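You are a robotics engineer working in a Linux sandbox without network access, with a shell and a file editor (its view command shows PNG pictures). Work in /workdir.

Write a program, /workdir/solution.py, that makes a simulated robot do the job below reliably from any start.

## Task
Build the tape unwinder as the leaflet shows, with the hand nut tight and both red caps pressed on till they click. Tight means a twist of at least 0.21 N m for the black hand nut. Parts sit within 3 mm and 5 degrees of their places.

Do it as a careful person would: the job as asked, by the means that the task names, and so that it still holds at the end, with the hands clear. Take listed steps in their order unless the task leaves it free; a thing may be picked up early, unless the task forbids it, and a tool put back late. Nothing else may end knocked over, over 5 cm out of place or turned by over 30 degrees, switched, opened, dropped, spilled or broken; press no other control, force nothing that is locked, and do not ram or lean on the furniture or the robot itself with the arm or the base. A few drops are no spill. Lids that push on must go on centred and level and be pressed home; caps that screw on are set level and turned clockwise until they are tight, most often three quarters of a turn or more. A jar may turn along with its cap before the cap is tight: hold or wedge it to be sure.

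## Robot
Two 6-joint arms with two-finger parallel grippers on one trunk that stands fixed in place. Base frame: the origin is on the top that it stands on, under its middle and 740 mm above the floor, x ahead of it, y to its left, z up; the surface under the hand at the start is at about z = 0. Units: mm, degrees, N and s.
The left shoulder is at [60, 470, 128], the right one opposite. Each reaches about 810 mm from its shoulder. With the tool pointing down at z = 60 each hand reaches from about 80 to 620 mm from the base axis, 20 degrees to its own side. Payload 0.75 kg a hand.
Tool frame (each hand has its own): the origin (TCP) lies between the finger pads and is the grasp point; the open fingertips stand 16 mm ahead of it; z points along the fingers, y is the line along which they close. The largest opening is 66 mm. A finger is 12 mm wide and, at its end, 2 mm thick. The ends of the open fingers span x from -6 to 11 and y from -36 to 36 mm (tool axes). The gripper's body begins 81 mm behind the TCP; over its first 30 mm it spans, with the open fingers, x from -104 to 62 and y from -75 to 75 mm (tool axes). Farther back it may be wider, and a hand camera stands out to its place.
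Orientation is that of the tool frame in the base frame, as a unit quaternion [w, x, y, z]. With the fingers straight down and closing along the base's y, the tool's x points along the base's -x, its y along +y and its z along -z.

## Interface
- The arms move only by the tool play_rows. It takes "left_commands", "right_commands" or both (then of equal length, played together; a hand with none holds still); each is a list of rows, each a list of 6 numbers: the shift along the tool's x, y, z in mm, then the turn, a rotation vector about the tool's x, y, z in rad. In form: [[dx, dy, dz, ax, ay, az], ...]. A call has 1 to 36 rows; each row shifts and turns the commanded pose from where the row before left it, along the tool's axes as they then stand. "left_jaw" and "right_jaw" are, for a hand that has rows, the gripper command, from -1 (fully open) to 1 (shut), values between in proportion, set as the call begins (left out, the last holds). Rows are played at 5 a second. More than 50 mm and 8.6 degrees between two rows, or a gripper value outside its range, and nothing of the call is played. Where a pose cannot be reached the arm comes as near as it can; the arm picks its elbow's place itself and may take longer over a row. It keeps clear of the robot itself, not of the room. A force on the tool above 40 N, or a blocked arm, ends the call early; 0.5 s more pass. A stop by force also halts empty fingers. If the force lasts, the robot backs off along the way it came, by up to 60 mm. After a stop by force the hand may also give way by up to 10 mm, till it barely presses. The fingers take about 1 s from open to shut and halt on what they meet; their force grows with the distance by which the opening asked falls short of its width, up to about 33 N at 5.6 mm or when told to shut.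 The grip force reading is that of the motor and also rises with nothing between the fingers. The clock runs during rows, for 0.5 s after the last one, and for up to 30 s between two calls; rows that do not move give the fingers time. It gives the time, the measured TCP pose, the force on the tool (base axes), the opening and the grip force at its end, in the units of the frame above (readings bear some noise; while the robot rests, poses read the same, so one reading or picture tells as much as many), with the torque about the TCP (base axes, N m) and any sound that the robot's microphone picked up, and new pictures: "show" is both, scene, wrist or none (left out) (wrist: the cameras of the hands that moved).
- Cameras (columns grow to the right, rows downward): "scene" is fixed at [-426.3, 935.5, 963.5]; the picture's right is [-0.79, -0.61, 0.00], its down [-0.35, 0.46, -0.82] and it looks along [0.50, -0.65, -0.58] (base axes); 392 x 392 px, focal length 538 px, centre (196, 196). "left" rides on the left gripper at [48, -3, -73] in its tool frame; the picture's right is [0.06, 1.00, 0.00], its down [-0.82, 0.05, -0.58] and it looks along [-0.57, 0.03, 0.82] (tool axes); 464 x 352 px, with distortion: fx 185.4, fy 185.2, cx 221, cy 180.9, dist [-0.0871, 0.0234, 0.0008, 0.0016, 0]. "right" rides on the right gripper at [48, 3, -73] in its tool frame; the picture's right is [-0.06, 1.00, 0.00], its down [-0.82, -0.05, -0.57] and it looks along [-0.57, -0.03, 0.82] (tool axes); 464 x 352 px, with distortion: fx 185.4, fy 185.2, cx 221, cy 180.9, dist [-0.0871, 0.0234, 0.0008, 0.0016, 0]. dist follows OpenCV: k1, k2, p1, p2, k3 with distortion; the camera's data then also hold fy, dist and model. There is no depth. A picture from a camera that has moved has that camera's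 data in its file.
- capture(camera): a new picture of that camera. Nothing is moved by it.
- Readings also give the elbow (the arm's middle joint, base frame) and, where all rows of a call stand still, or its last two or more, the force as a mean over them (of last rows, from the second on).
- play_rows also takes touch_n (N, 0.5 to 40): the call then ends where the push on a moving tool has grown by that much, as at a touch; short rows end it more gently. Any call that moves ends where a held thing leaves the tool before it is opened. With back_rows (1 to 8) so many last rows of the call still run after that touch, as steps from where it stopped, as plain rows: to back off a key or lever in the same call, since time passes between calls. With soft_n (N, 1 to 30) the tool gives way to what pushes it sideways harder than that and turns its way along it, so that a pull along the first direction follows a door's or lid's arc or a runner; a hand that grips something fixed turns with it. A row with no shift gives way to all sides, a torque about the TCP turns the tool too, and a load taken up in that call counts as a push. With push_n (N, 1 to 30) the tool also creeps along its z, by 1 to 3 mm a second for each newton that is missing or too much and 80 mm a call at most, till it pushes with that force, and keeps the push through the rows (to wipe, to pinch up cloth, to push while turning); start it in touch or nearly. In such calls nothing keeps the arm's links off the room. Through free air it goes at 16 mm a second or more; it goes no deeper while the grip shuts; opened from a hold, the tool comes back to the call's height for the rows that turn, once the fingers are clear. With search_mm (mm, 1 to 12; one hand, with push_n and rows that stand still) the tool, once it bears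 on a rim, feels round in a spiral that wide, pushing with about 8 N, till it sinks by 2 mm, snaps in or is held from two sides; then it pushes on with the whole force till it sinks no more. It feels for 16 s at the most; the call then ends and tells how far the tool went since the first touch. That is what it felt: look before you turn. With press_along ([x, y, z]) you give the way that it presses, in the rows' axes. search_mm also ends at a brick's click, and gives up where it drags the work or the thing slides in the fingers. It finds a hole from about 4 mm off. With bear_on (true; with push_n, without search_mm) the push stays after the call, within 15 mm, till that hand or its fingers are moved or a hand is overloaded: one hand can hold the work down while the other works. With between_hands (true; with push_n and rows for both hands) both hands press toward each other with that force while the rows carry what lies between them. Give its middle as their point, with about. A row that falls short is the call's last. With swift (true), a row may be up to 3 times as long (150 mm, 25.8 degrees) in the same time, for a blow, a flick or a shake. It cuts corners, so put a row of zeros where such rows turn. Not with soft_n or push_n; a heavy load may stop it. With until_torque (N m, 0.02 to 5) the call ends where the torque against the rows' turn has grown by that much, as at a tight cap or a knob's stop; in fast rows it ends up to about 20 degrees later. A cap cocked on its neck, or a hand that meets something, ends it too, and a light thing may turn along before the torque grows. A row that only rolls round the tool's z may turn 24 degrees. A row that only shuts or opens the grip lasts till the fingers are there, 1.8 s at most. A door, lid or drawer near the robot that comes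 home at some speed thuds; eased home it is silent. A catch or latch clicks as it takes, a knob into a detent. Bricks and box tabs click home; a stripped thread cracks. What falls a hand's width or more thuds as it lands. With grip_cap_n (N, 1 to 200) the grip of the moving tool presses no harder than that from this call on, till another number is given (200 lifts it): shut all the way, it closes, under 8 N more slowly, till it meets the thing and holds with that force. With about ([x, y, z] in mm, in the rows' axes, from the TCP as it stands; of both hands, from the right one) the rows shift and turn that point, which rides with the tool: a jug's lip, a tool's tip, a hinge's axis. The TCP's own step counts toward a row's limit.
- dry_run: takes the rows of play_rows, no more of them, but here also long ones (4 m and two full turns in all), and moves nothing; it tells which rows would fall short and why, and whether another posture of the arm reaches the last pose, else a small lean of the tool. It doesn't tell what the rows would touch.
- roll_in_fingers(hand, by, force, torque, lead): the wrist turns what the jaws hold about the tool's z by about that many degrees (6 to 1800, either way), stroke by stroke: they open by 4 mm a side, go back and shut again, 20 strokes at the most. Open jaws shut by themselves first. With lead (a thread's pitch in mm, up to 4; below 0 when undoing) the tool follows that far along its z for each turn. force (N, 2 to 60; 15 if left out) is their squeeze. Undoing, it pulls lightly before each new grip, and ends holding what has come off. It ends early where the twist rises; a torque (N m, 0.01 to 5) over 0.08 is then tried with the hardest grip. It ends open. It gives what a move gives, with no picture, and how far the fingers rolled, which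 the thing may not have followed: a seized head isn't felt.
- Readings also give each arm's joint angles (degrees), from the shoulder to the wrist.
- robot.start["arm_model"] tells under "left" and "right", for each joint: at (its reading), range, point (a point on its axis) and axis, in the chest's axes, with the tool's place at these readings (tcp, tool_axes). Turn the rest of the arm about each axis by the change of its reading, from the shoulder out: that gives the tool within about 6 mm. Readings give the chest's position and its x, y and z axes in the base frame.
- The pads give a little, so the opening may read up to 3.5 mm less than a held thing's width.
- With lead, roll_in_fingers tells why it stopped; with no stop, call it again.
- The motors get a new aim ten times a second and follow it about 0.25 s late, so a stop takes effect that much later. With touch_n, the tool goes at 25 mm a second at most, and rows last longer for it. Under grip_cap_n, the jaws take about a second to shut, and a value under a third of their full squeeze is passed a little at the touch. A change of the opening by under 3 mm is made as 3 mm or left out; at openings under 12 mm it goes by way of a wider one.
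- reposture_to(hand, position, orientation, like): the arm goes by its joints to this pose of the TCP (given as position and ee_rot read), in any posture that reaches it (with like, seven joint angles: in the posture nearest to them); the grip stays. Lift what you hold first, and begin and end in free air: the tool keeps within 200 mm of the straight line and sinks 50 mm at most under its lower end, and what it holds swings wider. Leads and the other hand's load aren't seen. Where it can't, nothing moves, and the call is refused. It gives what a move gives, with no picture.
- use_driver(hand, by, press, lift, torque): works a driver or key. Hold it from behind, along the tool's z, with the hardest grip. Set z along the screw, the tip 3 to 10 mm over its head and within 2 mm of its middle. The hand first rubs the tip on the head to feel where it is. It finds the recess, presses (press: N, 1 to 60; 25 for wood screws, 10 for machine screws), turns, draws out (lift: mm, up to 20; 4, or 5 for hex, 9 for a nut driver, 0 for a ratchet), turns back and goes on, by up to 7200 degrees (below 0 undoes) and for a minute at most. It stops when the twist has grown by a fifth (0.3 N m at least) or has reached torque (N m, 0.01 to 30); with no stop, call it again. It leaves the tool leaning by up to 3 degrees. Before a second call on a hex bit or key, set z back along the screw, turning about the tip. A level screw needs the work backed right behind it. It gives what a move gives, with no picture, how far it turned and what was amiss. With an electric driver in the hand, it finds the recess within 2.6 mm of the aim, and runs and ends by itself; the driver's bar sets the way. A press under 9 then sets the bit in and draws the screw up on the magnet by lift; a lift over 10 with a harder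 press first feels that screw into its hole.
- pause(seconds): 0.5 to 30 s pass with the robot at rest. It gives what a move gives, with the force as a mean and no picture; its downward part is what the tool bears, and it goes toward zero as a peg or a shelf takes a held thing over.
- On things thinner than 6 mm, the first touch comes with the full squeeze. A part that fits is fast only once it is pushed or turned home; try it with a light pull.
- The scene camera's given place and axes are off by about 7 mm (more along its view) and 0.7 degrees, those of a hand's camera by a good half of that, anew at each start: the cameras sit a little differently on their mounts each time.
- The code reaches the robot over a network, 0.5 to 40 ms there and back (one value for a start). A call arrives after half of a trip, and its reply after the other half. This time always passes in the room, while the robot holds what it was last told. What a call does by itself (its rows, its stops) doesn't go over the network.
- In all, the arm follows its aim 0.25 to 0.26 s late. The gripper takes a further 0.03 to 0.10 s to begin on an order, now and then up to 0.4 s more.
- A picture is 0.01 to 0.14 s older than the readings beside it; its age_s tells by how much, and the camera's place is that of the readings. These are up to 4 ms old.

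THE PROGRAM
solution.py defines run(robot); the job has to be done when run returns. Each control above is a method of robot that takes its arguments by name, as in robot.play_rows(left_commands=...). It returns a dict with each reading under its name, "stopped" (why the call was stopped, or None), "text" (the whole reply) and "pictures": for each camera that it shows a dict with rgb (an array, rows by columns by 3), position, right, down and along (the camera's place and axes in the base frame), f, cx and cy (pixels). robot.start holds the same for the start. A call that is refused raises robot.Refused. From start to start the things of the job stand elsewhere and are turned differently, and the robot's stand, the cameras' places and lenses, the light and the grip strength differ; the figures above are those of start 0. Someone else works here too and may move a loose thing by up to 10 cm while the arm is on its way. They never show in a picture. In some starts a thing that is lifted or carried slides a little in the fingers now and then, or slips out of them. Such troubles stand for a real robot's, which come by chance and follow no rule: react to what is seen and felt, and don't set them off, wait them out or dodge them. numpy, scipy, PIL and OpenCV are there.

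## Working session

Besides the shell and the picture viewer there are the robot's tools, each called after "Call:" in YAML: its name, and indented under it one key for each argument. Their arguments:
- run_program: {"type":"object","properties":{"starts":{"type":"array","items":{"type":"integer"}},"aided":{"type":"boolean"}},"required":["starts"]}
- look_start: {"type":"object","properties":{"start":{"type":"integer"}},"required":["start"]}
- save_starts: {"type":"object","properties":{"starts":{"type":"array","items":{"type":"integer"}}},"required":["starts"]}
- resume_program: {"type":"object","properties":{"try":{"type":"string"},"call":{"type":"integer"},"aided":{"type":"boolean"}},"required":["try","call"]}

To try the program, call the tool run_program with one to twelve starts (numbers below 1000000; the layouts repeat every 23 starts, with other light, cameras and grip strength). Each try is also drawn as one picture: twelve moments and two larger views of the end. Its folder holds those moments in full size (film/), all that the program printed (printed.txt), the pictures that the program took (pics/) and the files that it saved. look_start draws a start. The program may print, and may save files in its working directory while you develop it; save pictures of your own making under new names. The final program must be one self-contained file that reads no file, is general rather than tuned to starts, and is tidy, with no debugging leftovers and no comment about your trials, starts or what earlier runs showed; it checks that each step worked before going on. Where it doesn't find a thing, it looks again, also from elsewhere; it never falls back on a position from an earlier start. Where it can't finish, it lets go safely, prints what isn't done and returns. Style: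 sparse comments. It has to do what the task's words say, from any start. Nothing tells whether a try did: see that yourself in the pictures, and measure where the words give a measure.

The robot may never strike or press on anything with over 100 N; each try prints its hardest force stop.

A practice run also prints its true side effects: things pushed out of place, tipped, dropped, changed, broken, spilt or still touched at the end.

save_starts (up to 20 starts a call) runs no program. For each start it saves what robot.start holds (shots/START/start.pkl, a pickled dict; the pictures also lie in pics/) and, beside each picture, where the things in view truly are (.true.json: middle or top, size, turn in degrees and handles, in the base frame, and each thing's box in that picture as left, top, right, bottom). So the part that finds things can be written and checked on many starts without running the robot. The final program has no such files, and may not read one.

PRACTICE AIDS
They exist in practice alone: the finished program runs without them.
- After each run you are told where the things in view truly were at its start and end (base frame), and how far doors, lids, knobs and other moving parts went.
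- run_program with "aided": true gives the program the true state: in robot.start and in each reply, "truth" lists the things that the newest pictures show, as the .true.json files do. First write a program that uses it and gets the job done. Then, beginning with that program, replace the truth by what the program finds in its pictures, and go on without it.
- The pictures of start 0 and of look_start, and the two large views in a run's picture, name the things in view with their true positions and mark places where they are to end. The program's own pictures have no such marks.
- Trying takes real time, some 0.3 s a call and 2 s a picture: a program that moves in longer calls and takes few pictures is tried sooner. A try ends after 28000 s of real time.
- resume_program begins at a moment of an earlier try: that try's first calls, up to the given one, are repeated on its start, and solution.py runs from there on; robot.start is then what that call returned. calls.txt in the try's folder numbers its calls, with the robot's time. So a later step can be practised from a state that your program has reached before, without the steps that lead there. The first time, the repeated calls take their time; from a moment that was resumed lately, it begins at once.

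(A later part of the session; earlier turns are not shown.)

Call:
run_program:
  starts: [49,81,75,78,79,83,84,85,87,89,90,73]
  aided: true

```text
start 49: the program ran to its end; ended at 1925 s after 433 calls; force stops 0; side effects: none; picture: runs/018_start49/film.png
truly, at the start (base frame, mm): unwinder base middle [261.0, -3.0, 55.0], turned -101.0 degrees; cork brake ring middle [239.0, 432.0, 14.0], turned 118.0 degrees; blue flange middle [235.0, 221.0, 22.0], turned 143.0 degrees; film roll middle [401.0, 418.0, 23.0], turned 88.0 degrees; black flange middle [347.0, -357.0, 21.0], turned 109.0 degrees; spacer collar middle [345.0, 149.0, 11.0], turned 104.0 degrees; guide roller middle [453.0, -70.0, 16.0], turned 135.0 degrees; guide roller middle [330.0, -171.0, 24.0], turned 2.0 degrees; black hand nut middle [238.0, -249.0, 17.0], turned -178.0 degrees; post cap middle [450.0, -351.0, 16.0], turned -163.0 degrees; post cap middle [253.0, -378.0, 16.0], turned -85.0 degrees; roller kit board middle [317.0, -302.0, 4.0], turned -85.0 degrees; anti-static t-shirt middle [602.0, 473.0, 44.0], its own corners (two of the hem, then the upper outer ends) [[508.0, 464.0, 4.0], [613.0, 492.0, 2.0], [521.0, 343.0, 12.0], [532.0, 532.0, 1.0]], the middle of its top edge [712.0, 440.0, 5.0], 12% lying open; flange kit board middle [315.0, 304.0, 4.0], turned -99.0 degrees
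truly, at the end (base frame, mm): unwinder base middle [261.0, -3.0, 55.0], turned -100.0 degrees; blue flange middle [268.0, 37.0, 42.0], turned 126.0 degrees; film roll middle [268.0, 37.0, 47.0], turned 26.0 degrees; black flange middle [268.0, 36.0, 70.0], turned 154.0 degrees; spacer collar middle [269.0, 37.0, 88.0], turned -67.0 degrees; guide roller middle [453.0, -70.0, 16.0], turned 135.0 degrees; guide roller middle [330.0, -171.0, 24.0], turned 2.0 degrees; black hand nut middle [229.0, 41.0, 75.0], turned -63.0 degrees; post cap middle [450.0, -351.0, 16.0], turned -163.0 degrees; post cap middle [253.0, -378.0, 16.0], turned -85.0 degrees; flange kit board middle [315.0, 304.0, 4.0], turned -99.0 degrees; roller kit board middle [317.0, -302.0, 4.0], turned -85.0 degrees; anti-static t-shirt middle [602.0, 473.0, 44.0], its own corners (two of the hem, then the upper outer ends) [[508.0, 464.0, 4.0], [613.0, 492.0, 2.0], [521.0, 343.0, 12.0], [532.0, 532.0, 1.0]], the middle of its top edge [712.0, 440.0, 5.0], 12% lying open
Stopped at the hand nut: there is no way to take the hand nut. Not done: hand nut, guide roller, guide roller, red cap, red cap

start 81: the program ran to its end; ended at 1294 s after 479 calls; force stops 0; side effects: none; picture: runs/018_start81/film.png
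truly, at the start (base frame, mm): unwinder base middle [275.0, 92.0, 55.0], turned -95.0 degrees; cork brake ring middle [254.0, 494.0, 14.0], turned -95.0 degrees; blue flange middle [213.0, 316.0, 21.0], turned -155.0 degrees; film roll middle [380.0, 544.0, 21.0], turned 24.0 degrees; black flange middle [463.0, -296.0, 19.0], turned 34.0 degrees; spacer collar middle [392.0, 190.0, 6.0], turned -72.0 degrees; guide roller middle [239.0, -159.0, 24.0], turned 23.0 degrees; guide roller middle [286.0, -78.0, 13.0], turned -178.0 degrees; black hand nut middle [380.0, -46.0, 9.0], turned 110.0 degrees; post cap middle [185.0, -312.0, 9.0], turned -95.0 degrees; post cap middle [253.0, -314.0, 16.0], turned -92.0 degrees; roller kit board middle [326.0, -247.0, 4.0], turned -92.0 degrees; leaflet middle [614.0, 97.0, 133.0], turned -90.0 degrees; flange kit board middle [345.0, 390.0, 4.0], turned -90.0 degrees
truly, at the end (base frame, mm): unwinder base middle [275.0, 92.0, 55.0], turned -94.0 degrees; blue flange middle [278.0, 132.0, 41.0], turned 150.0 degrees; film roll middle [278.0, 132.0, 47.0], turned -133.0 degrees; black flange middle [277.0, 132.0, 69.0], turned 110.0 degrees; spacer collar middle [277.0, 133.0, 88.0], turned -88.0 degrees; guide roller middle [237.0, 20.0, 32.0], turned 37.0 degrees; guide roller middle [301.0, 15.0, 32.0], turned 88.0 degrees; black hand nut middle [278.0, 132.0, 103.0], turned 79.0 degrees; post cap middle [237.0, 20.0, 57.0], turned -158.0 degrees; post cap middle [301.0, 15.0, 57.0], turned -63.0 degrees; flange kit board middle [345.0, 390.0, 4.0], turned -90.0 degrees; roller kit board middle [326.0, -247.0, 4.0], turned -92.0 degrees; anti-static t-shirt middle [602.0, 522.0, 44.0], its own corners (two of the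 hem, then the upper outer ends) [[508.0, 514.0, 4.0], [613.0, 542.0, 2.0], [521.0, 393.0, 12.0], [532.0, 582.0, 1.0]], the middle of its top edge [712.0, 490.0, 5.0], 12% lying open

start 75: the program ran to its end; ended at 1204 s after 457 calls; force stops 0; side effects: none; picture: runs/018_start75/film.png
truly, at the start (base frame, mm): unwinder base middle [290.0, 30.0, 55.0], turned -90.0 degrees; cork brake ring middle [259.0, 245.0, 14.0], turned -151.0 degrees; blue flange middle [393.0, 249.0, 22.0], turned 163.0 degrees; film roll middle [406.0, 417.0, 23.0], turned -92.0 degrees; black flange middle [381.0, -388.0, 21.0], turned 143.0 degrees; spacer collar middle [46.0, 284.0, 6.0], turned -86.0 degrees; guide roller middle [115.0, -81.0, 16.0], turned -78.0 degrees; guide roller middle [184.0, -36.0, 16.0], turned -165.0 degrees; black hand nut middle [429.0, -92.0, 9.0], turned -42.0 degrees; post cap middle [275.0, -350.0, 16.0], turned -90.0 degrees; roller kit board middle [345.0, -280.0, 4.0], turned -90.0 degrees; leaflet middle [597.0, 39.0, 133.0], turned -92.0 degrees; flange kit board middle [341.0, 350.0, 4.0], turned -92.0 degrees
truly, at the end (base frame, mm): unwinder base middle [290.0, 30.0, 55.0], turned -90.0 degrees; blue flange middle [290.0, 70.0, 41.0], turned 133.0 degrees; film roll middle [290.0, 70.0, 47.0], turned -138.0 degrees; black flange middle [290.0, 70.0, 69.0], turned -173.0 degrees; spacer collar middle [290.0, 70.0, 88.0], turned -132.0 degrees; guide roller middle [258.0, -45.0, 32.0], turned -79.0 degrees; guide roller middle [322.0, -45.0, 32.0], turned -165.0 degrees; black hand nut middle [290.0, 70.0, 103.0], turned -60.0 degrees; post cap middle [258.0, -45.0, 57.0], turned -145.0 degrees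; post cap middle [322.0, -45.0, 57.0], turned -60.0 degrees; flange kit board middle [341.0, 350.0, 4.0], turned -92.0 degrees; roller kit board middle [345.0, -280.0, 4.0], turned -90.0 degrees

start 78: the program ran to its end; ended at 1330 s after 500 calls; force stops 0; side effects: none; picture: runs/018_start78/film.png
truly, at the start (base frame, mm): unwinder base middle [290.0, 22.0, 55.0], turned -90.0 degrees; cork brake ring middle [205.0, 369.0, 14.0], turned 107.0 degrees; blue flange middle [254.0, 228.0, 22.0], turned 84.0 degrees; film roll middle [336.0, 489.0, 23.0], turned 9.0 degrees; black flange middle [392.0, -253.0, 21.0], turned 83.0 degrees; spacer collar middle [398.0, 133.0, 6.0], turned -7.0 degrees; guide roller middle [218.0, -207.0, 24.0], turned -87.0 degrees; guide roller middle [324.0, -110.0, 13.0], turned 179.0 degrees; black hand nut middle [451.0, 29.0, 9.0], turned -100.0 degrees; post cap middle [429.0, -385.0, 16.0], turned -57.0 degrees; post cap middle [264.0, -340.0, 16.0], turned -93.0 degrees; roller kit board middle [338.0, -274.0, 4.0], turned -93.0 degrees; leaflet middle [600.0, 30.0, 133.0], turned -90.0 degrees; flange kit board middle [332.0, 352.0, 4.0], turned -78.0 degrees
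truly, at the end (base frame, mm): unwinder base middle [290.0, 22.0, 55.0], turned -90.0 degrees; blue flange middle [290.0, 62.0, 41.0], turned 68.0 degrees; film roll middle [290.0, 62.0, 47.0], turned 39.0 degrees; black flange middle [289.0, 62.0, 69.0], turned 114.0 degrees; spacer collar middle [290.0, 63.0, 88.0], turned -7.0 degrees; guide roller middle [257.0, -52.0, 32.0], turned -73.0 degrees; guide roller middle [322.0, -53.0, 32.0], turned -7.0 degrees; black hand nut middle [290.0, 62.0, 103.0], turned -123.0 degrees; post cap middle [258.0, -53.0, 57.0], turned 1.0 degrees; post cap middle [322.0, -53.0, 57.0], turned -75.0 degrees; flange kit board middle [332.0, 352.0, 4.0], turned -78.0 degrees; roller kit board middle [338.0, -274.0, 4.0], turned -93.0 degrees; anti-static t-shirt middle [602.0, 472.0, 44.0], its own corners (two of the hem, then the upper outer ends) [[508.0, 464.0, 4.0], [613.0, 492.0, 2.0], [521.0, 343.0, 12.0], [532.0, 532.0, 1.0]], the middle of its top edge [712.0, 440.0, 5.0], 12% lying open

start 79: the program ran to its end; ended at 1479 s after 565 calls; force stops 0; side effects: none; picture: runs/018_start79/film.png
truly, at the start (base frame, mm): unwinder base middle [203.0, 59.0, 55.0], turned -77.0 degrees; cork brake ring middle [199.0, 569.0, 6.0], turned -168.0 degrees; blue flange middle [171.0, 284.0, 22.0], turned -21.0 degrees; film roll middle [373.0, 474.0, 23.0], turned 19.0 degrees; black flange middle [349.0, -409.0, 21.0], turned 45.0 degrees; spacer collar middle [336.0, 321.0, 14.0], turned -70.0 degrees; guide roller middle [372.0, -212.0, 24.0], turned -22.0 degrees; guide roller middle [174.0, -142.0, 24.0], turned -41.0 degrees; black hand nut middle [365.0, -48.0, 9.0], turned -7.0 degrees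; anti-static t-shirt middle [552.0, 522.0, 44.0], its own corners (two of the hem, then the upper outer ends) [[458.0, 514.0, 4.0], [563.0, 542.0, 2.0], [471.0, 393.0, 12.0], [482.0, 582.0, 1.0]], the middle of its top edge [662.0, 490.0, 5.0], 12% lying open; roller kit board middle [277.0, -265.0, 4.0], turned -95.0 degrees; flange kit board middle [296.0, 375.0, 4.0], turned -90.0 degrees; leaflet middle [561.0, 100.0, 133.0], turned -89.0 degrees
truly, at the end (base frame, mm): unwinder base middle [203.0, 59.0, 55.0], turned -77.0 degrees; blue flange middle [194.0, 98.0, 41.0], turned -36.0 degrees; film roll middle [194.0, 98.0, 47.0], turned -57.0 degrees; black flange middle [194.0, 98.0, 69.0], turned 105.0 degrees; spacer collar middle [194.0, 98.0, 88.0], turned -117.0 degrees; guide roller middle [190.0, -21.0, 32.0], turned 7.0 degrees; guide roller middle [252.0, -6.0, 32.0], turned -41.0 degrees; black hand nut middle [194.0, 98.0, 103.0], turned -40.0 degrees; post cap middle [252.0, -7.0, 57.0], turned -171.0 degrees; post cap middle [190.0, -21.0, 57.0], turned -65.0 degrees; flange kit board middle [296.0, 376.0, 4.0], turned -90.0 degrees; roller kit board middle [277.0, -265.0, 4.0], turned -95.0 degrees; anti-static t-shirt middle [552.0, 522.0, 44.0], its own corners (two of the hem, then the upper outer ends) [[458.0, 514.0, 4.0], [563.0, 542.0, 2.0], [471.0, 393.0, 12.0], [482.0, 582.0, 1.0]], the middle of its top edge [662.0, 490.0, 5.0], 12% lying open

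start 83: the program ran to its end; ended at 1470 s after 548 calls; force stops 0; side effects: none; picture: runs/018_start83/film.png
truly, at the start (base frame, mm): unwinder base middle [256.0, 68.0, 55.0], turned -93.0 degrees; cork brake ring middle [381.0, 221.0, 11.0], turned -76.0 degrees; blue flange middle [221.0, 268.0, 22.0], turned 95.0 degrees; film roll middle [362.0, 446.0, 23.0], turned -89.0 degrees; black flange middle [344.0, -388.0, 21.0], turned 48.0 degrees; spacer collar middle [309.0, 554.0, 6.0], turned -74.0 degrees; guide roller middle [407.0, 48.0, 16.0], turned -102.0 degrees; guide roller middle [122.0, -37.0, 16.0], turned 128.0 degrees; black hand nut middle [358.0, -128.0, 17.0], turned 161.0 degrees; post cap middle [462.0, -210.0, 8.0], turned 84.0 degrees; post cap middle [202.0, -320.0, 16.0], turned -94.0 degrees; roller kit board middle [277.0, -255.0, 4.0], turned -94.0 degrees; leaflet middle [550.0, 77.0, 133.0], turned -90.0 degrees; flange kit board middle [301.0, 375.0, 4.0], turned -89.0 degrees
truly, at the end (base frame, mm): unwinder base middle [256.0, 68.0, 55.0], turned -93.0 degrees; blue flange middle [257.0, 108.0, 41.0], turned 80.0 degrees; film roll middle [258.0, 109.0, 47.0], turned -132.0 degrees; black flange middle [258.0, 109.0, 69.0], turned -87.0 degrees; guide roller middle [284.0, -8.0, 32.0], turned -88.0 degrees; guide roller middle [220.0, -6.0, 32.0], turned 143.0 degrees; black hand nut middle [258.0, 108.0, 103.0], turned -144.0 degrees; post cap middle [284.0, -8.0, 57.0], turned 159.0 degrees; flange kit board middle [301.0, 375.0, 4.0], turned -89.0 degrees; anti-static t-shirt middle [552.0, 522.0, 44.0], its own corners (two of the hem, then the upper outer ends) [[458.0, 514.0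, 4.0], [563.0, 542.0, 2.0], [471.0, 393.0, 12.0], [482.0, 582.0, 1.0]], the middle of its top edge [662.0, 490.0, 5.0], 12% lying open; roller kit board middle [277.0, -255.0, 4.0], turned -94.0 degrees

start 84: the program ran to its end; ended at 1152 s after 427 calls; force stops 0; side effects: none; picture: runs/018_start84/film.png
truly, at the start (base frame, mm): unwinder base middle [302.0, 64.0, 55.0], turned -85.0 degrees; cork brake ring middle [173.0, 372.0, 6.0], turned -105.0 degrees; blue flange middle [396.0, 277.0, 22.0], turned -98.0 degrees; film roll middle [373.0, 486.0, 23.0], turned -175.0 degrees; black flange middle [323.0, -387.0, 17.0], turned -170.0 degrees; spacer collar middle [427.0, 137.0, 6.0], turned 49.0 degrees; guide roller middle [279.0, -90.0, 24.0], turned 38.0 degrees; guide roller middle [171.0, -159.0, 13.0], turned 93.0 degrees; black hand nut middle [450.0, -4.0, 9.0], turned -117.0 degrees; post cap middle [520.0, -142.0, 8.0], turned 114.0 degrees; post cap middle [262.0, -292.0, 16.0], turned -90.0 degrees; roller kit board middle [332.0, -222.0, 4.0], turned -90.0 degrees; leaflet middle [605.0, 115.0, 133.0], turned -87.0 degrees; flange kit board middle [345.0, 390.0, 4.0], turned -90.0 degrees
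truly, at the end (base frame, mm): unwinder base middle [302.0, 64.0, 55.0], turned -85.0 degrees; blue flange middle [299.0, 104.0, 41.0], turned -142.0 degrees; film roll middle [299.0, 104.0, 47.0], turned 125.0 degrees; black flange middle [299.0, 105.0, 69.0], turned -18.0 degrees; spacer collar middle [298.0, 104.0, 88.0], turned 64.0 degrees; guide roller middle [341.0, -8.0, 32.0], turned 38.0 degrees; guide roller middle [277.0, -13.0, 32.0], turned -172.0 degrees; black hand nut middle [298.0, 104.0, 103.0], turned -148.0 degrees; post cap middle [341.0, -7.0, 57.0], turned 69.0 degrees; post cap middle [277.0, -13.0, 57.0], turned -61.0 degrees; flange kit board middle [345.0, 390.0, 4.0], turned -90.0 degrees; roller kit board middle [332.0, -222.0, 4.0], turned -90.0 degrees; anti-static t-shirt middle [602.0, 522.0, 44.0], its own corners (two of the hem, then the upper outer ends) [[508.0, 514.0, 4.0], [613.0, 542.0, 2.0], [521.0, 393.0, 12.0], [532.0, 582.0, 1.0]], the middle of its top edge [712.0, 490.0, 5.0], 12% lying open

start 85: the program ran to its end; ended at 1163 s after 440 calls; force stops 0; side effects: none; picture: runs/018_start85/film.png
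truly, at the start (base frame, mm): unwinder base middle [321.0, -93.0, 55.0], turned -84.0 degrees; cork brake ring middle [439.0, 222.0, 14.0], turned -168.0 degrees; blue flange middle [141.0, 227.0, 14.0], turned 11.0 degrees; film roll middle [424.0, 387.0, 22.0], turned 77.0 degrees; black flange middle [376.0, -540.0, 20.0], turned 113.0 degrees; spacer collar middle [199.0, 408.0, 6.0], turned 93.0 degrees; guide roller middle [214.0, 51.0, 16.0], turned -55.0 degrees; guide roller middle [227.0, -305.0, 24.0], turned -54.0 degrees; black hand nut middle [361.0, -297.0, 17.0], turned -45.0 degrees; post cap middle [480.0, -369.0, 8.0], turned 178.0 degrees; post cap middle [251.0, -467.0, 16.0], turned -90.0 degrees; roller kit board middle [321.0, -396.0, 4.0], turned -90.0 degrees; flange kit board middle [346.0, 233.0, 4.0], turned -89.0 degrees; anti-static t-shirt middle [602.0, 372.0, 44.0], its own corners (two of the hem, then the upper outer ends) [[508.0, 364.0, 4.0], [613.0, 392.0, 2.0], [521.0, 243.0, 12.0], [532.0, 432.0, 1.0]], the middle of its top edge [712.0, 340.0, 5.0], 12% lying open
truly, at the end (base frame, mm): unwinder base middle [321.0, -93.0, 55.0], turned -84.0 degrees; blue flange middle [317.0, -54.0, 41.0], turned 25.0 degrees; film roll middle [317.0, -53.0, 47.0], turned 5.0 degrees; black flange middle [316.0, -54.0, 69.0], turned -104.0 degrees; spacer collar middle [317.0, -53.0, 88.0], turned -87.0 degrees; guide roller middle [297.0, -171.0, 32.0], turned -72.0 degrees; guide roller middle [361.0, -164.0, 32.0], turned -54.0 degrees; black hand nut middle [317.0, -54.0, 103.0], turned -36.0 degrees; post cap middle [361.0, -164.0, 57.0], turned -121.0 degrees; post cap middle [298.0, -171.0, 57.0], turned -29.0 degrees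; roller kit board middle [321.0, -396.0, 4.0], turned -90.0 degrees; flange kit board middle [346.0, 233.0, 4.0], turned -89.0 degrees; anti-static t-shirt middle [602.0, 372.0, 44.0], its own corners (two of the hem, then the upper outer ends) [[508.0, 364.0, 4.0], [613.0, 392.0, 2.0], [521.0, 243.0, 12.0], [532.0, 432.0, 1.0]], the middle of its top edge [712.0, 340.0, 5.0], 12% lying open

start 87: the program ran to its end; ended at 1249 s after 467 calls; force stops 0; side effects: none; picture: runs/018_start87/film.png
truly, at the start (base frame, mm): unwinder base middle [252.0, 44.0, 55.0], turned -115.0 degrees; cork brake ring middle [212.0, 396.0, 14.0], turned -171.0 degrees; blue flange middle [219.0, 266.0, 22.0], turned -152.0 degrees; film roll middle [363.0, 446.0, 23.0], turned 116.0 degrees; black flange middle [407.0, -289.0, 21.0], turned 9.0 degrees; spacer collar middle [373.0, 269.0, 14.0], turned 60.0 degrees; guide roller middle [404.0, -98.0, 16.0], turned 86.0 degrees; guide roller middle [284.0, -107.0, 13.0], turned 178.0 degrees; black hand nut middle [421.0, -50.0, 9.0], turned 3.0 degrees; post cap middle [272.0, -493.0, 8.0], turned -107.0 degrees; post cap middle [269.0, -349.0, 16.0], turned -89.0 degrees; roller kit board middle [338.0, -278.0, 4.0], turned -89.0 degrees; leaflet middle [599.0, 70.0, 133.0], turned -89.0 degrees; flange kit board middle [324.0, 339.0, 4.0], turned -89.0 degrees
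truly, at the end (base frame, mm): unwinder base middle [252.0, 44.0, 55.0], turned -115.0 degrees; blue flange middle [269.0, 81.0, 41.0], turned -168.0 degrees; film roll middle [269.0, 81.0, 47.0], turned 55.0 degrees; black flange middle [269.0, 81.0, 69.0], turned 39.0 degrees; spacer collar middle [269.0, 81.0, 88.0], turned 31.0 degrees; guide roller middle [191.0, -10.0, 32.0], turned 101.0 degrees; guide roller middle [250.0, -37.0, 32.0], turned -64.0 degrees; black hand nut middle [269.0, 81.0, 103.0], turned -5.0 degrees; post cap middle [192.0, -10.0, 57.0], turned 13.0 degrees; post cap middle [250.0, -37.0, 57.0], turned -41.0 degrees; flange kit board middle [324.0, 339.0, 4.0], turned -89.0 degrees; roller kit board middle [338.0, -278.0, 4.0], turned -89.0 degrees; anti-static t-shirt middle [602.0, 472.0, 44.0], its own corners (two of the hem, then the upper outer ends) [[508.0, 464.0, 4.0], [613.0, 492.0, 2.0], [521.0, 343.0, 12.0], [532.0, 532.0, 1.0]], the middle of its top edge [712.0, 440.0, 5.0], 12% lying open

start 89: the program ran to its end; ended at 1144 s after 435 calls; force stops 0; side effects: none; picture: runs/018_start89/film.png
truly, at the start (base frame, mm): unwinder base middle [310.0, 7.0, 55.0], turned -96.0 degrees; cork brake ring middle [229.0, 411.0, 14.0], turned 37.0 degrees; blue flange middle [213.0, 249.0, 22.0], turned -78.0 degrees; film roll middle [379.0, 486.0, 23.0], turned 80.0 degrees; black flange middle [448.0, -377.0, 21.0], turned 73.0 degrees; spacer collar middle [409.0, 344.0, 14.0], turned 102.0 degrees; guide roller middle [268.0, -162.0, 24.0], turned -114.0 degrees; guide roller middle [171.0, -147.0, 13.0], turned 42.0 degrees; black hand nut middle [345.0, -208.0, 17.0], turned -8.0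 degrees; post cap middle [211.0, -316.0, 16.0], turned 73.0 degrees; post cap middle [256.0, -369.0, 16.0], turned -87.0 degrees; roller kit board middle [322.0, -295.0, 4.0], turned -87.0 degrees; flange kit board middle [345.0, 356.0, 4.0], turned -92.0 degrees; anti-static t-shirt middle [602.0, 472.0, 44.0], its own corners (two of the hem, then the upper outer ends) [[508.0, 464.0, 4.0], [613.0, 492.0, 2.0], [521.0, 343.0, 12.0], [532.0, 532.0, 1.0]], the middle of its top edge [712.0, 440.0, 5.0], 12% lying open
truly, at the end (base frame, mm): unwinder base middle [310.0, 7.0, 55.0], turned -96.0 degrees; blue flange middle [314.0, 46.0, 41.0], turned -77.0 degrees; film roll middle [315.0, 46.0, 47.0], turned 20.0 degrees; black flange middle [314.0, 46.0, 69.0], turned 120.0 degrees; spacer collar middle [314.0, 46.0, 88.0], turned 56.0 degrees; guide roller middle [335.0, -71.0, 32.0], turned -114.0 degrees; guide roller middle [271.0, -65.0, 32.0], turned -49.0 degrees; black hand nut middle [314.0, 47.0, 103.0], turned 7.0 degrees; post cap middle [335.0, -71.0, 57.0], turned 86.0 degrees; post cap middle [271.0, -65.0, 57.0], turned -57.0 degrees; flange kit board middle [345.0, 356.0, 4.0], turned -92.0 degrees; roller kit board middle [322.0, -295.0, 4.0], turned -87.0 degrees; anti-static t-shirt middle [602.0, 472.0, 44.0], its own corners (two of the hem, then the upper outer ends) [[508.0, 464.0, 4.0], [613.0, 492.0, 2.0], [521.0, 343.0, 12.0], [532.0, 532.0, 1.0]], the middle of its top edge [712.0, 440.0, 5.0], 12% lying open

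start 90: the program ran to its end; ended at 1520 s after 547 calls; force stops 0; side effects: none; picture: runs/018_start90/film.png
truly, at the start (base frame, mm): unwinder base middle [303.0, -86.0, 55.0], turned -87.0 degrees; cork brake ring middle [453.0, -14.0, 6.0], turned 2.0 degrees; blue flange middle [213.0, 349.0, 22.0], turned 7.0 degrees; film roll middle [180.0, 169.0, 20.0], turned -143.0 degrees; black flange middle [434.0, -455.0, 21.0], turned -79.0 degrees; spacer collar middle [355.0, 198.0, 14.0], turned 74.0 degrees; guide roller middle [187.0, -321.0, 13.0], turned -86.0 degrees; guide roller middle [154.0, -135.0, 16.0], turned -100.0 degrees; black hand nut middle [153.0, -243.0, 9.0], turned 103.0 degrees; post cap middle [467.0, -307.0, 16.0], turned 7.0 degrees; post cap middle [281.0, -489.0, 16.0], turned -90.0 degrees; roller kit board middle [350.0, -419.0, 4.0], turned -90.0 degrees; flange kit board middle [334.0, 271.0, 4.0], turned -86.0 degrees; anti-static t-shirt middle [602.0, 372.0, 44.0], its own corners (two of the hem, then the upper outer ends) [[508.0, 364.0, 4.0], [613.0, 392.0, 2.0], [521.0, 243.0, 12.0], [532.0, 432.0, 1.0]], the middle of its top edge [712.0, 340.0, 5.0], 12% lying open
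truly, at the end (base frame, mm): unwinder base middle [303.0, -86.0, 55.0], turned -87.0 degrees; blue flange middle [301.0, -46.0, 41.0], turned -158.0 degrees; film roll middle [301.0, -45.0, 47.0], turned 86.0 degrees; black flange middle [300.0, -46.0, 69.0], turned -34.0 degrees; spacer collar middle [301.0, -45.0, 88.0], turned 61.0 degrees; guide roller middle [274.0, -162.0, 32.0], turned 7.0 degrees; guide roller middle [338.0, -159.0, 32.0], turned -116.0 degrees; black hand nut middle [301.0, -46.0, 103.0], turned 88.0 degrees; post cap middle [338.0, -159.0, 57.0], turned -37.0 degrees; post cap middle [274.0, -162.0, 57.0], turned -28.0 degrees; roller kit board middle [350.0, -419.0, 4.0], turned -90.0 degrees; flange kit board middle [334.0, 271.0, 4.0], turned -86.0 degrees; anti-static t-shirt middle [602.0, 372.0, 44.0], its own corners (two of the hem, then the upper outer ends) [[508.0, 364.0, 4.0], [613.0, 392.0, 2.0], [521.0, 243.0, 12.0], [532.0, 432.0, 1.0]], the middle of its top edge [712.0, 340.0, 5.0], 12% lying open

start 73: the program ran to its end; ended at 2213 s after 997 calls; force stops 0; side effects: none; picture: runs/018_start73/film.png
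truly, at the start (base frame, mm): unwinder base middle [285.0, -77.0, 55.0], turned -101.0 degrees; cork brake ring middle [171.0, 364.0, 6.0], turned 23.0 degrees; blue flange middle [378.0, 141.0, 22.0], turned 174.0 degrees; film roll middle [376.0, 412.0, 20.0], turned -167.0 degrees; black flange middle [444.0, -504.0, 21.0], turned -93.0 degrees; spacer collar middle [207.0, 141.0, 11.0], turned -2.0 degrees; guide roller middle [449.0, 24.0, 16.0], turned 9.0 degrees; guide roller middle [409.0, -225.0, 16.0], turned 145.0 degrees; black hand nut middle [456.0, -58.0, 9.0], turned -17.0 degrees; post cap middle [466.0, -166.0, 8.0], turned -122.0 degrees; post cap middle [268.0, -475.0, 16.0], turned -94.0 degrees; roller kit board middle [342.0, -410.0, 4.0], turned -94.0 degrees; anti-static t-shirt middle [602.0, 373.0, 44.0], its own corners (two of the hem, then the upper outer ends) [[508.0, 364.0, 4.0], [613.0, 392.0, 2.0], [521.0, 243.0, 12.0], [532.0, 432.0, 1.0]], the middle of its top edge [712.0, 340.0, 5.0], 12% lying open; flange kit board middle [336.0, 242.0, 4.0], turned -86.0 degrees; leaflet middle [602.0, -78.0, 133.0], turned -89.0 degrees
truly, at the end (base frame, mm): unwinder base middle [236.0, -99.0, 55.0], turned -83.0 degrees; blue flange middle [232.0, -60.0, 41.0], turned 171.0 degrees; film roll middle [231.0, -60.0, 47.0], turned -176.0 degrees; black flange middle [231.0, -60.0, 69.0], turned -20.0 degrees; spacer collar middle [231.0, -60.0, 88.0], turned 122.0 degrees; guide roller middle [449.0, 24.0, 16.0], turned 9.0 degrees; guide roller middle [409.0, -225.0, 16.0], turned 145.0 degrees; black hand nut middle [231.0, -60.0, 103.0], turned -123.0 degrees; post cap middle [466.0, -166.0, 8.0], turned -122.0 degrees; post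 cap middle [268.0, -475.0, 16.0], turned -94.0 degrees; roller kit board middle [342.0, -410.0, 4.0], turned -94.0 degrees; flange kit board middle [336.0, 242.0, 4.0], turned -86.0 degrees; anti-static t-shirt middle [602.0, 373.0, 44.0], its own corners (two of the hem, then the upper outer ends) [[508.0, 364.0, 4.0], [613.0, 392.0, 2.0], [521.0, 243.0, 12.0], [532.0, 432.0, 1.0]], the middle of its top edge [712.0, 340.0, 5.0], 12% lying open; folded t-shirt middle [350.0, -484.0, -173.0], turned -89.0 degrees
Stopped at the hand nut: the hand nut was not gripped. Not done: hand nut, guide roller, guide roller, red cap, red cap
```

```bash
cd /workdir && python3 dev/brief.py '018_*' && wc -l src/*.py
```

```text
018_start49 base0.51  |0 cork SURVEY L z-2.3 |71 blue L z-2.5 |106 film L z-2.3 |142 black R z-2.5 |178 spacer !191[locate the spacer collar was not found] SURVEY Lp15t15 z-2.5 |242 nut R g3f15@274 SEEK [0.4, 1.4, -3.0] slid6/3@276 SEEK [0.4, 1.2, -2.0] zNone !284[locate the hand nut was not found] SURVEY zNone zNone zNone zNone zNone zNone zNone zNone zNone zNone zNone zNone !432[fit hand nut: there is no way to take the hand nut] |433 END t=1925 real=2975 cpu=705 left 5
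018_start73 base0.41  |0 cork SURVEY Lp15t15 z-0.3 |81 blue L z-0.1 |122 film L z-0.0 |165 black R z-0.0 |203 spacer Lp15t18 slid4/2@216 z-0.3 |236 nut R z8.0 !347[STOPPED stopped in row 3 (right hand): the held thing left t] !364[tighten the hand nut was not gripped] !366[inspect the base has been moved] SURVEY z0.2 !420[STOPPED stopped in row 3 (right hand): the held thing left t] !421[STOPPED stopped in row 1 (right hand): the held thing left t] !472[tighten the hand nut was not gripped] !474[inspect the base has been moved] SURVEY z-0.1 !523[STOPPED stopped in row 3 (right hand): the held thing left t] !577[tighten the hand nut was not gripped] !579[inspect the base has been moved] SURVEY z-0.2 !635[STOPPED stopped in row 3 (right hand): the held thing left t] !682[tighten the hand nut was not gripped] !684[inspect the base has been moved] SURVEY z0.2 !732[STOPPED stopped in row 1 (right hand): the held thing left t] !787[tighten the hand nut was not gripped] !789[inspect the base has been moved] SURVEY z-0.2 !871[STOPPED stopped in row 3 (right hand): the held thing left t] !891[tighten the hand nut was not gripped] !893[inspect the base has been moved] SURVEY z0.5 !948[STOPPED stopped in row 3 (right hand): the held thing left t] !996[tighten the hand nut was not gripped] !996[fit hand nut: the hand nut was not gripped] |997 END t=2213 real=3741 cpu=313 left 5
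018_start75 base0.56  |0 cork SURVEY L g0f16@64 z0.2 |69 blue L z-0.1 |103 film L z0.6 |138 black Rp15t15 g34f14@167 !168[STOPPED stopped in row 3 (right hand): it sank and bears aga] SEEK [-0.9, -0.6, -33.1] z-0.3 |175 spacer L z0.3 |204 nut Rp15t15 z8.0 z0.6 |296 roller R g1f16@321 z1.4 |327 roller R g1f19@351 z1.0 |357 cap R z2.5 <snap> z1.3 |392 cap Rp135t41 SETDOWN Rp40t51 z1.7 <snap> z0.2 |457 END t=1204 real=1932 cpu=118 left 0
018_start78 base0.54  |0 cork SURVEY L z-1.1 |76 blue L z-1.2 |111 film L z-0.5 |160 black Rp15t15 g34f17@204 !205[STOPPED stopped in row 3 (right hand): it sank and bears aga] SEEK [-1.6, -2.4, -34.6] z-0.8 |212 spacer L z-0.8 |241 nut Lp15t15 z7.2 z-0.4 |336 roller Rp52t39 slid3/1@355 g43f15@361 SEEK [-1.6, -1.8, -3.7] slid4/4@363 !364[STOPPED stopped in row 3 (right hand): it sank and bears aga] SEEK [4.3, -0.9, -27.3] slid1/6@365 z0.8 |390 roller R z0.8 |419 cap R slid4/1@430 z1.9 <snap> z0.3 |453 cap R z1.4 <snap> z-0.2 |500 END t=1330 real=2274 cpu=142 left 0
018_start79 base0.58  |0 cork SURVEY Lp15t15 z0.0 |87 blue L z-0.6 |120 film L z-0.3 |155 black Rp15t15 z-0.3 |193 spacer L z-0.1 |220 nut Rp15t15 !229[pick the hand nut has been moved] L z7.7 z0.1 |347 roller R z1.4 |387 roller R z0.8 |461 cap R z1.8 <snap> z0.5 |526 cap R z1.6 <snap> z0.7 |565 END t=1479 real=2313 cpu=135 left 0
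018_start81 base0.54  |0 cork SURVEY L z0.3 |72 blue L z0.2 |110 film L slid7/0@124 z0.1 |144 black Rp30t19 z-0.1 |187 spacer L z0.6 |214 nut Lp15t15 g2f17@245 z8.7 z1.4 |309 roller Rp52t38 slid4/2@323 slid3/3@326 z2.1 |343 roller R z1.4 |376 cap R z3.0 <snap> z1.9 |416 cap Rp90 g4f24@436 SETDOWN Rp40t49 z2.5 <snap> z1.4 |479 END t=1294 real=2123 cpu=154 left 0
018_start83 base0.54  |0 cork SURVEY Lt12 z-0.5 |75 blue L z-0.4 |115 film L z-0.4 |152 black Rp15t15 z-0.5 |186 spacer L z-0.4 |220 nut Rp15t15 !234[bring the hand nut is not held so that it can be put there] !234[bring the hand nut is not held so that it can be put there] g3f25@239 SETDOWN zNone Rp15t15 !257[bring the hand nut is not held so that it can be put there] !257[bring the hand nut is not held so that it can be put there] !257[bring the hand nut is not held so that it can be put there] g2f28@262 SETDOWN zNone Rp15t15 slid1/5@280 !285[settle something is in the right hand's way] g3f28@290 SETDOWN zNone Rp15t15 slid1/5@309 LOW0.27@311 slid2/4@320 slid7/10@324 !324[settle a place is out of reach] !324[bring the hand nut is not held so that it can be put there] !324[bring the hand nut is not held so that it can be put there] !324[bring the hand nut is not held so that it can be put there] !324[bring the hand nut is not held so that it can be put there] !324[bring the hand nut is not held so that it can be put there] !324[bring the hand nut is not held so that it can be put there] g120f13@327 z7.6 z0.4 |390 roller L z2.3 |429 roller L z1.4 |465 cap R z3.1 <snap> z1.9 |505 cap R z2.6 <snap> z1.3 |548 END t=1470 real=2365 cpu=142 left 0
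018_start84 base0.55  |0 cork SURVEY Lp15t15 z-0.5 |76 blue L z-0.2 |114 film L z-0.2 |149 black Rp30t22 g35f13@173 !174[STOPPED stopped in row 3 (right hand): it sank and bears aga] SEEK [-1.5, -2.8, -33.6] z-0.5 |181 spacer L z-0.3 |210 nut Lp15t15 z7.8 z-0.1 |296 roller R z0.8 |327 roller Rp40t48 slid4/1@339 z0.2 |355 cap R z1.6 <snap> z0.2 |392 cap R z1.5 <snap> z0.1 |427 END t=1152 real=1980 cpu=169 left 0
018_start85 base0.60  |0 cork SURVEY Lp15t15 z-0.5 |75 blue Lp15t15 z-0.6 |120 film L z-0.5 |160 black Rt13 z-0.8 |190 spacer Lp15t15 z-0.6 |221 nut R z7.3 z0.1 |303 roller R z0.2 |332 roller R z-0.0 |363 cap R z1.3 <snap> z0.3 |400 cap R z0.8 <snap> z-0.2 |440 END t=1163 real=1980 cpu=135 left 0
018_start87 base0.57  |0 cork SURVEY L z-1.4 |73 blue L z-1.7 |107 film L z-1.3 |142 black Rp15t15 g24f14@174 !175[STOPPED stopped in row 3 (right hand): it sank and bears aga] SEEK [-0.7, 0.3, -23.4] z-1.5 |182 spacer L z-1.6 |210 nut Rp15t15 g8f14@237 !238[STOPPED stopped in row 3 (right hand): it sank and bears aga] SEEK [-0.6, -1.5, -6.7] z6.6 z-0.8 |304 roller Rp52t37 g43f21@328 !329[STOPPED stopped in row 3 (right hand): it sank and bears aga] SEEK [-2.3, -3.3, -13.1] slid4/1@330 !331[STOPPED stopped in row 3 (right hand): it sank and bears aga] SEEK [-1.6, 0.6, -5.4] slid4/1@332 z1.5 |359 roller R z1.6 |393 cap R z2.5 <snap> z1.4 |429 cap R z1.9 <snap> z0.8 |467 END t=1249 real=2137 cpu=134 left 0
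018_start89 base0.55  |0 cork SURVEY L slid4/0@49 z-0.2 |70 blue L z-0.5 |108 film L z-0.2 |145 black Rp15t15 z-0.2 |181 spacer L z-0.5 |213 nut Rp15t15 z7.8 z0.5 |298 roller R z0.4 |336 roller Rp40t49 z-0.3 |366 cap R slid5/1@378 z1.5 <snap> z0.8 |400 cap R z0.9 <snap> z-0.7 |435 END t=1144 real=1957 cpu=131 left 0
018_start90 base0.58  |0 cork SURVEY Rp15t15 z-0.6 |75 blue Lp15t15 z-0.9 |123 film L !136[STOPPED stopped in row 7 (left hand): the held thing left th] !136[shift the film roll slipped out of the fingers] !136[locate the film roll was not found] SURVEY L slid3/1@172 z-0.4 |198 black R z-0.6 |232 spacer Lp15t15 slid3/2@248 z-0.9 |265 nut R z7.4 z-0.8 |346 roller R z0.2 |378 roller Rp40t47 !389[STOPPED stopped in row 6 (right hand): the held thing left t] !389[shift the guide roller slipped out of the fingers] !389[locate the guide roller was not found] SURVEY Rp52t36 slid2/4@435 g34f22@442 SEEK [0.4, -0.7, -1.0] slid7/20@444 SEEK [1.2, -1.8, -2.6] slid4/6@446 z0.8 |469 cap R z1.4 <snap> z-0.2 |508 cap R z1.1 <snap> z-0.1 |547 END t=1520 real=2520 cpu=221 left 0
  150 src/a_geom.py
  125 src/b_view.py
  217 src/c_calib.py
  154 src/d_shape.py
   47 src/da_parts.py
  152 src/e_arm.py
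  248 src/f_find.py
  138 src/g_plan.py
  333 src/h_job.py
 1564 total
```

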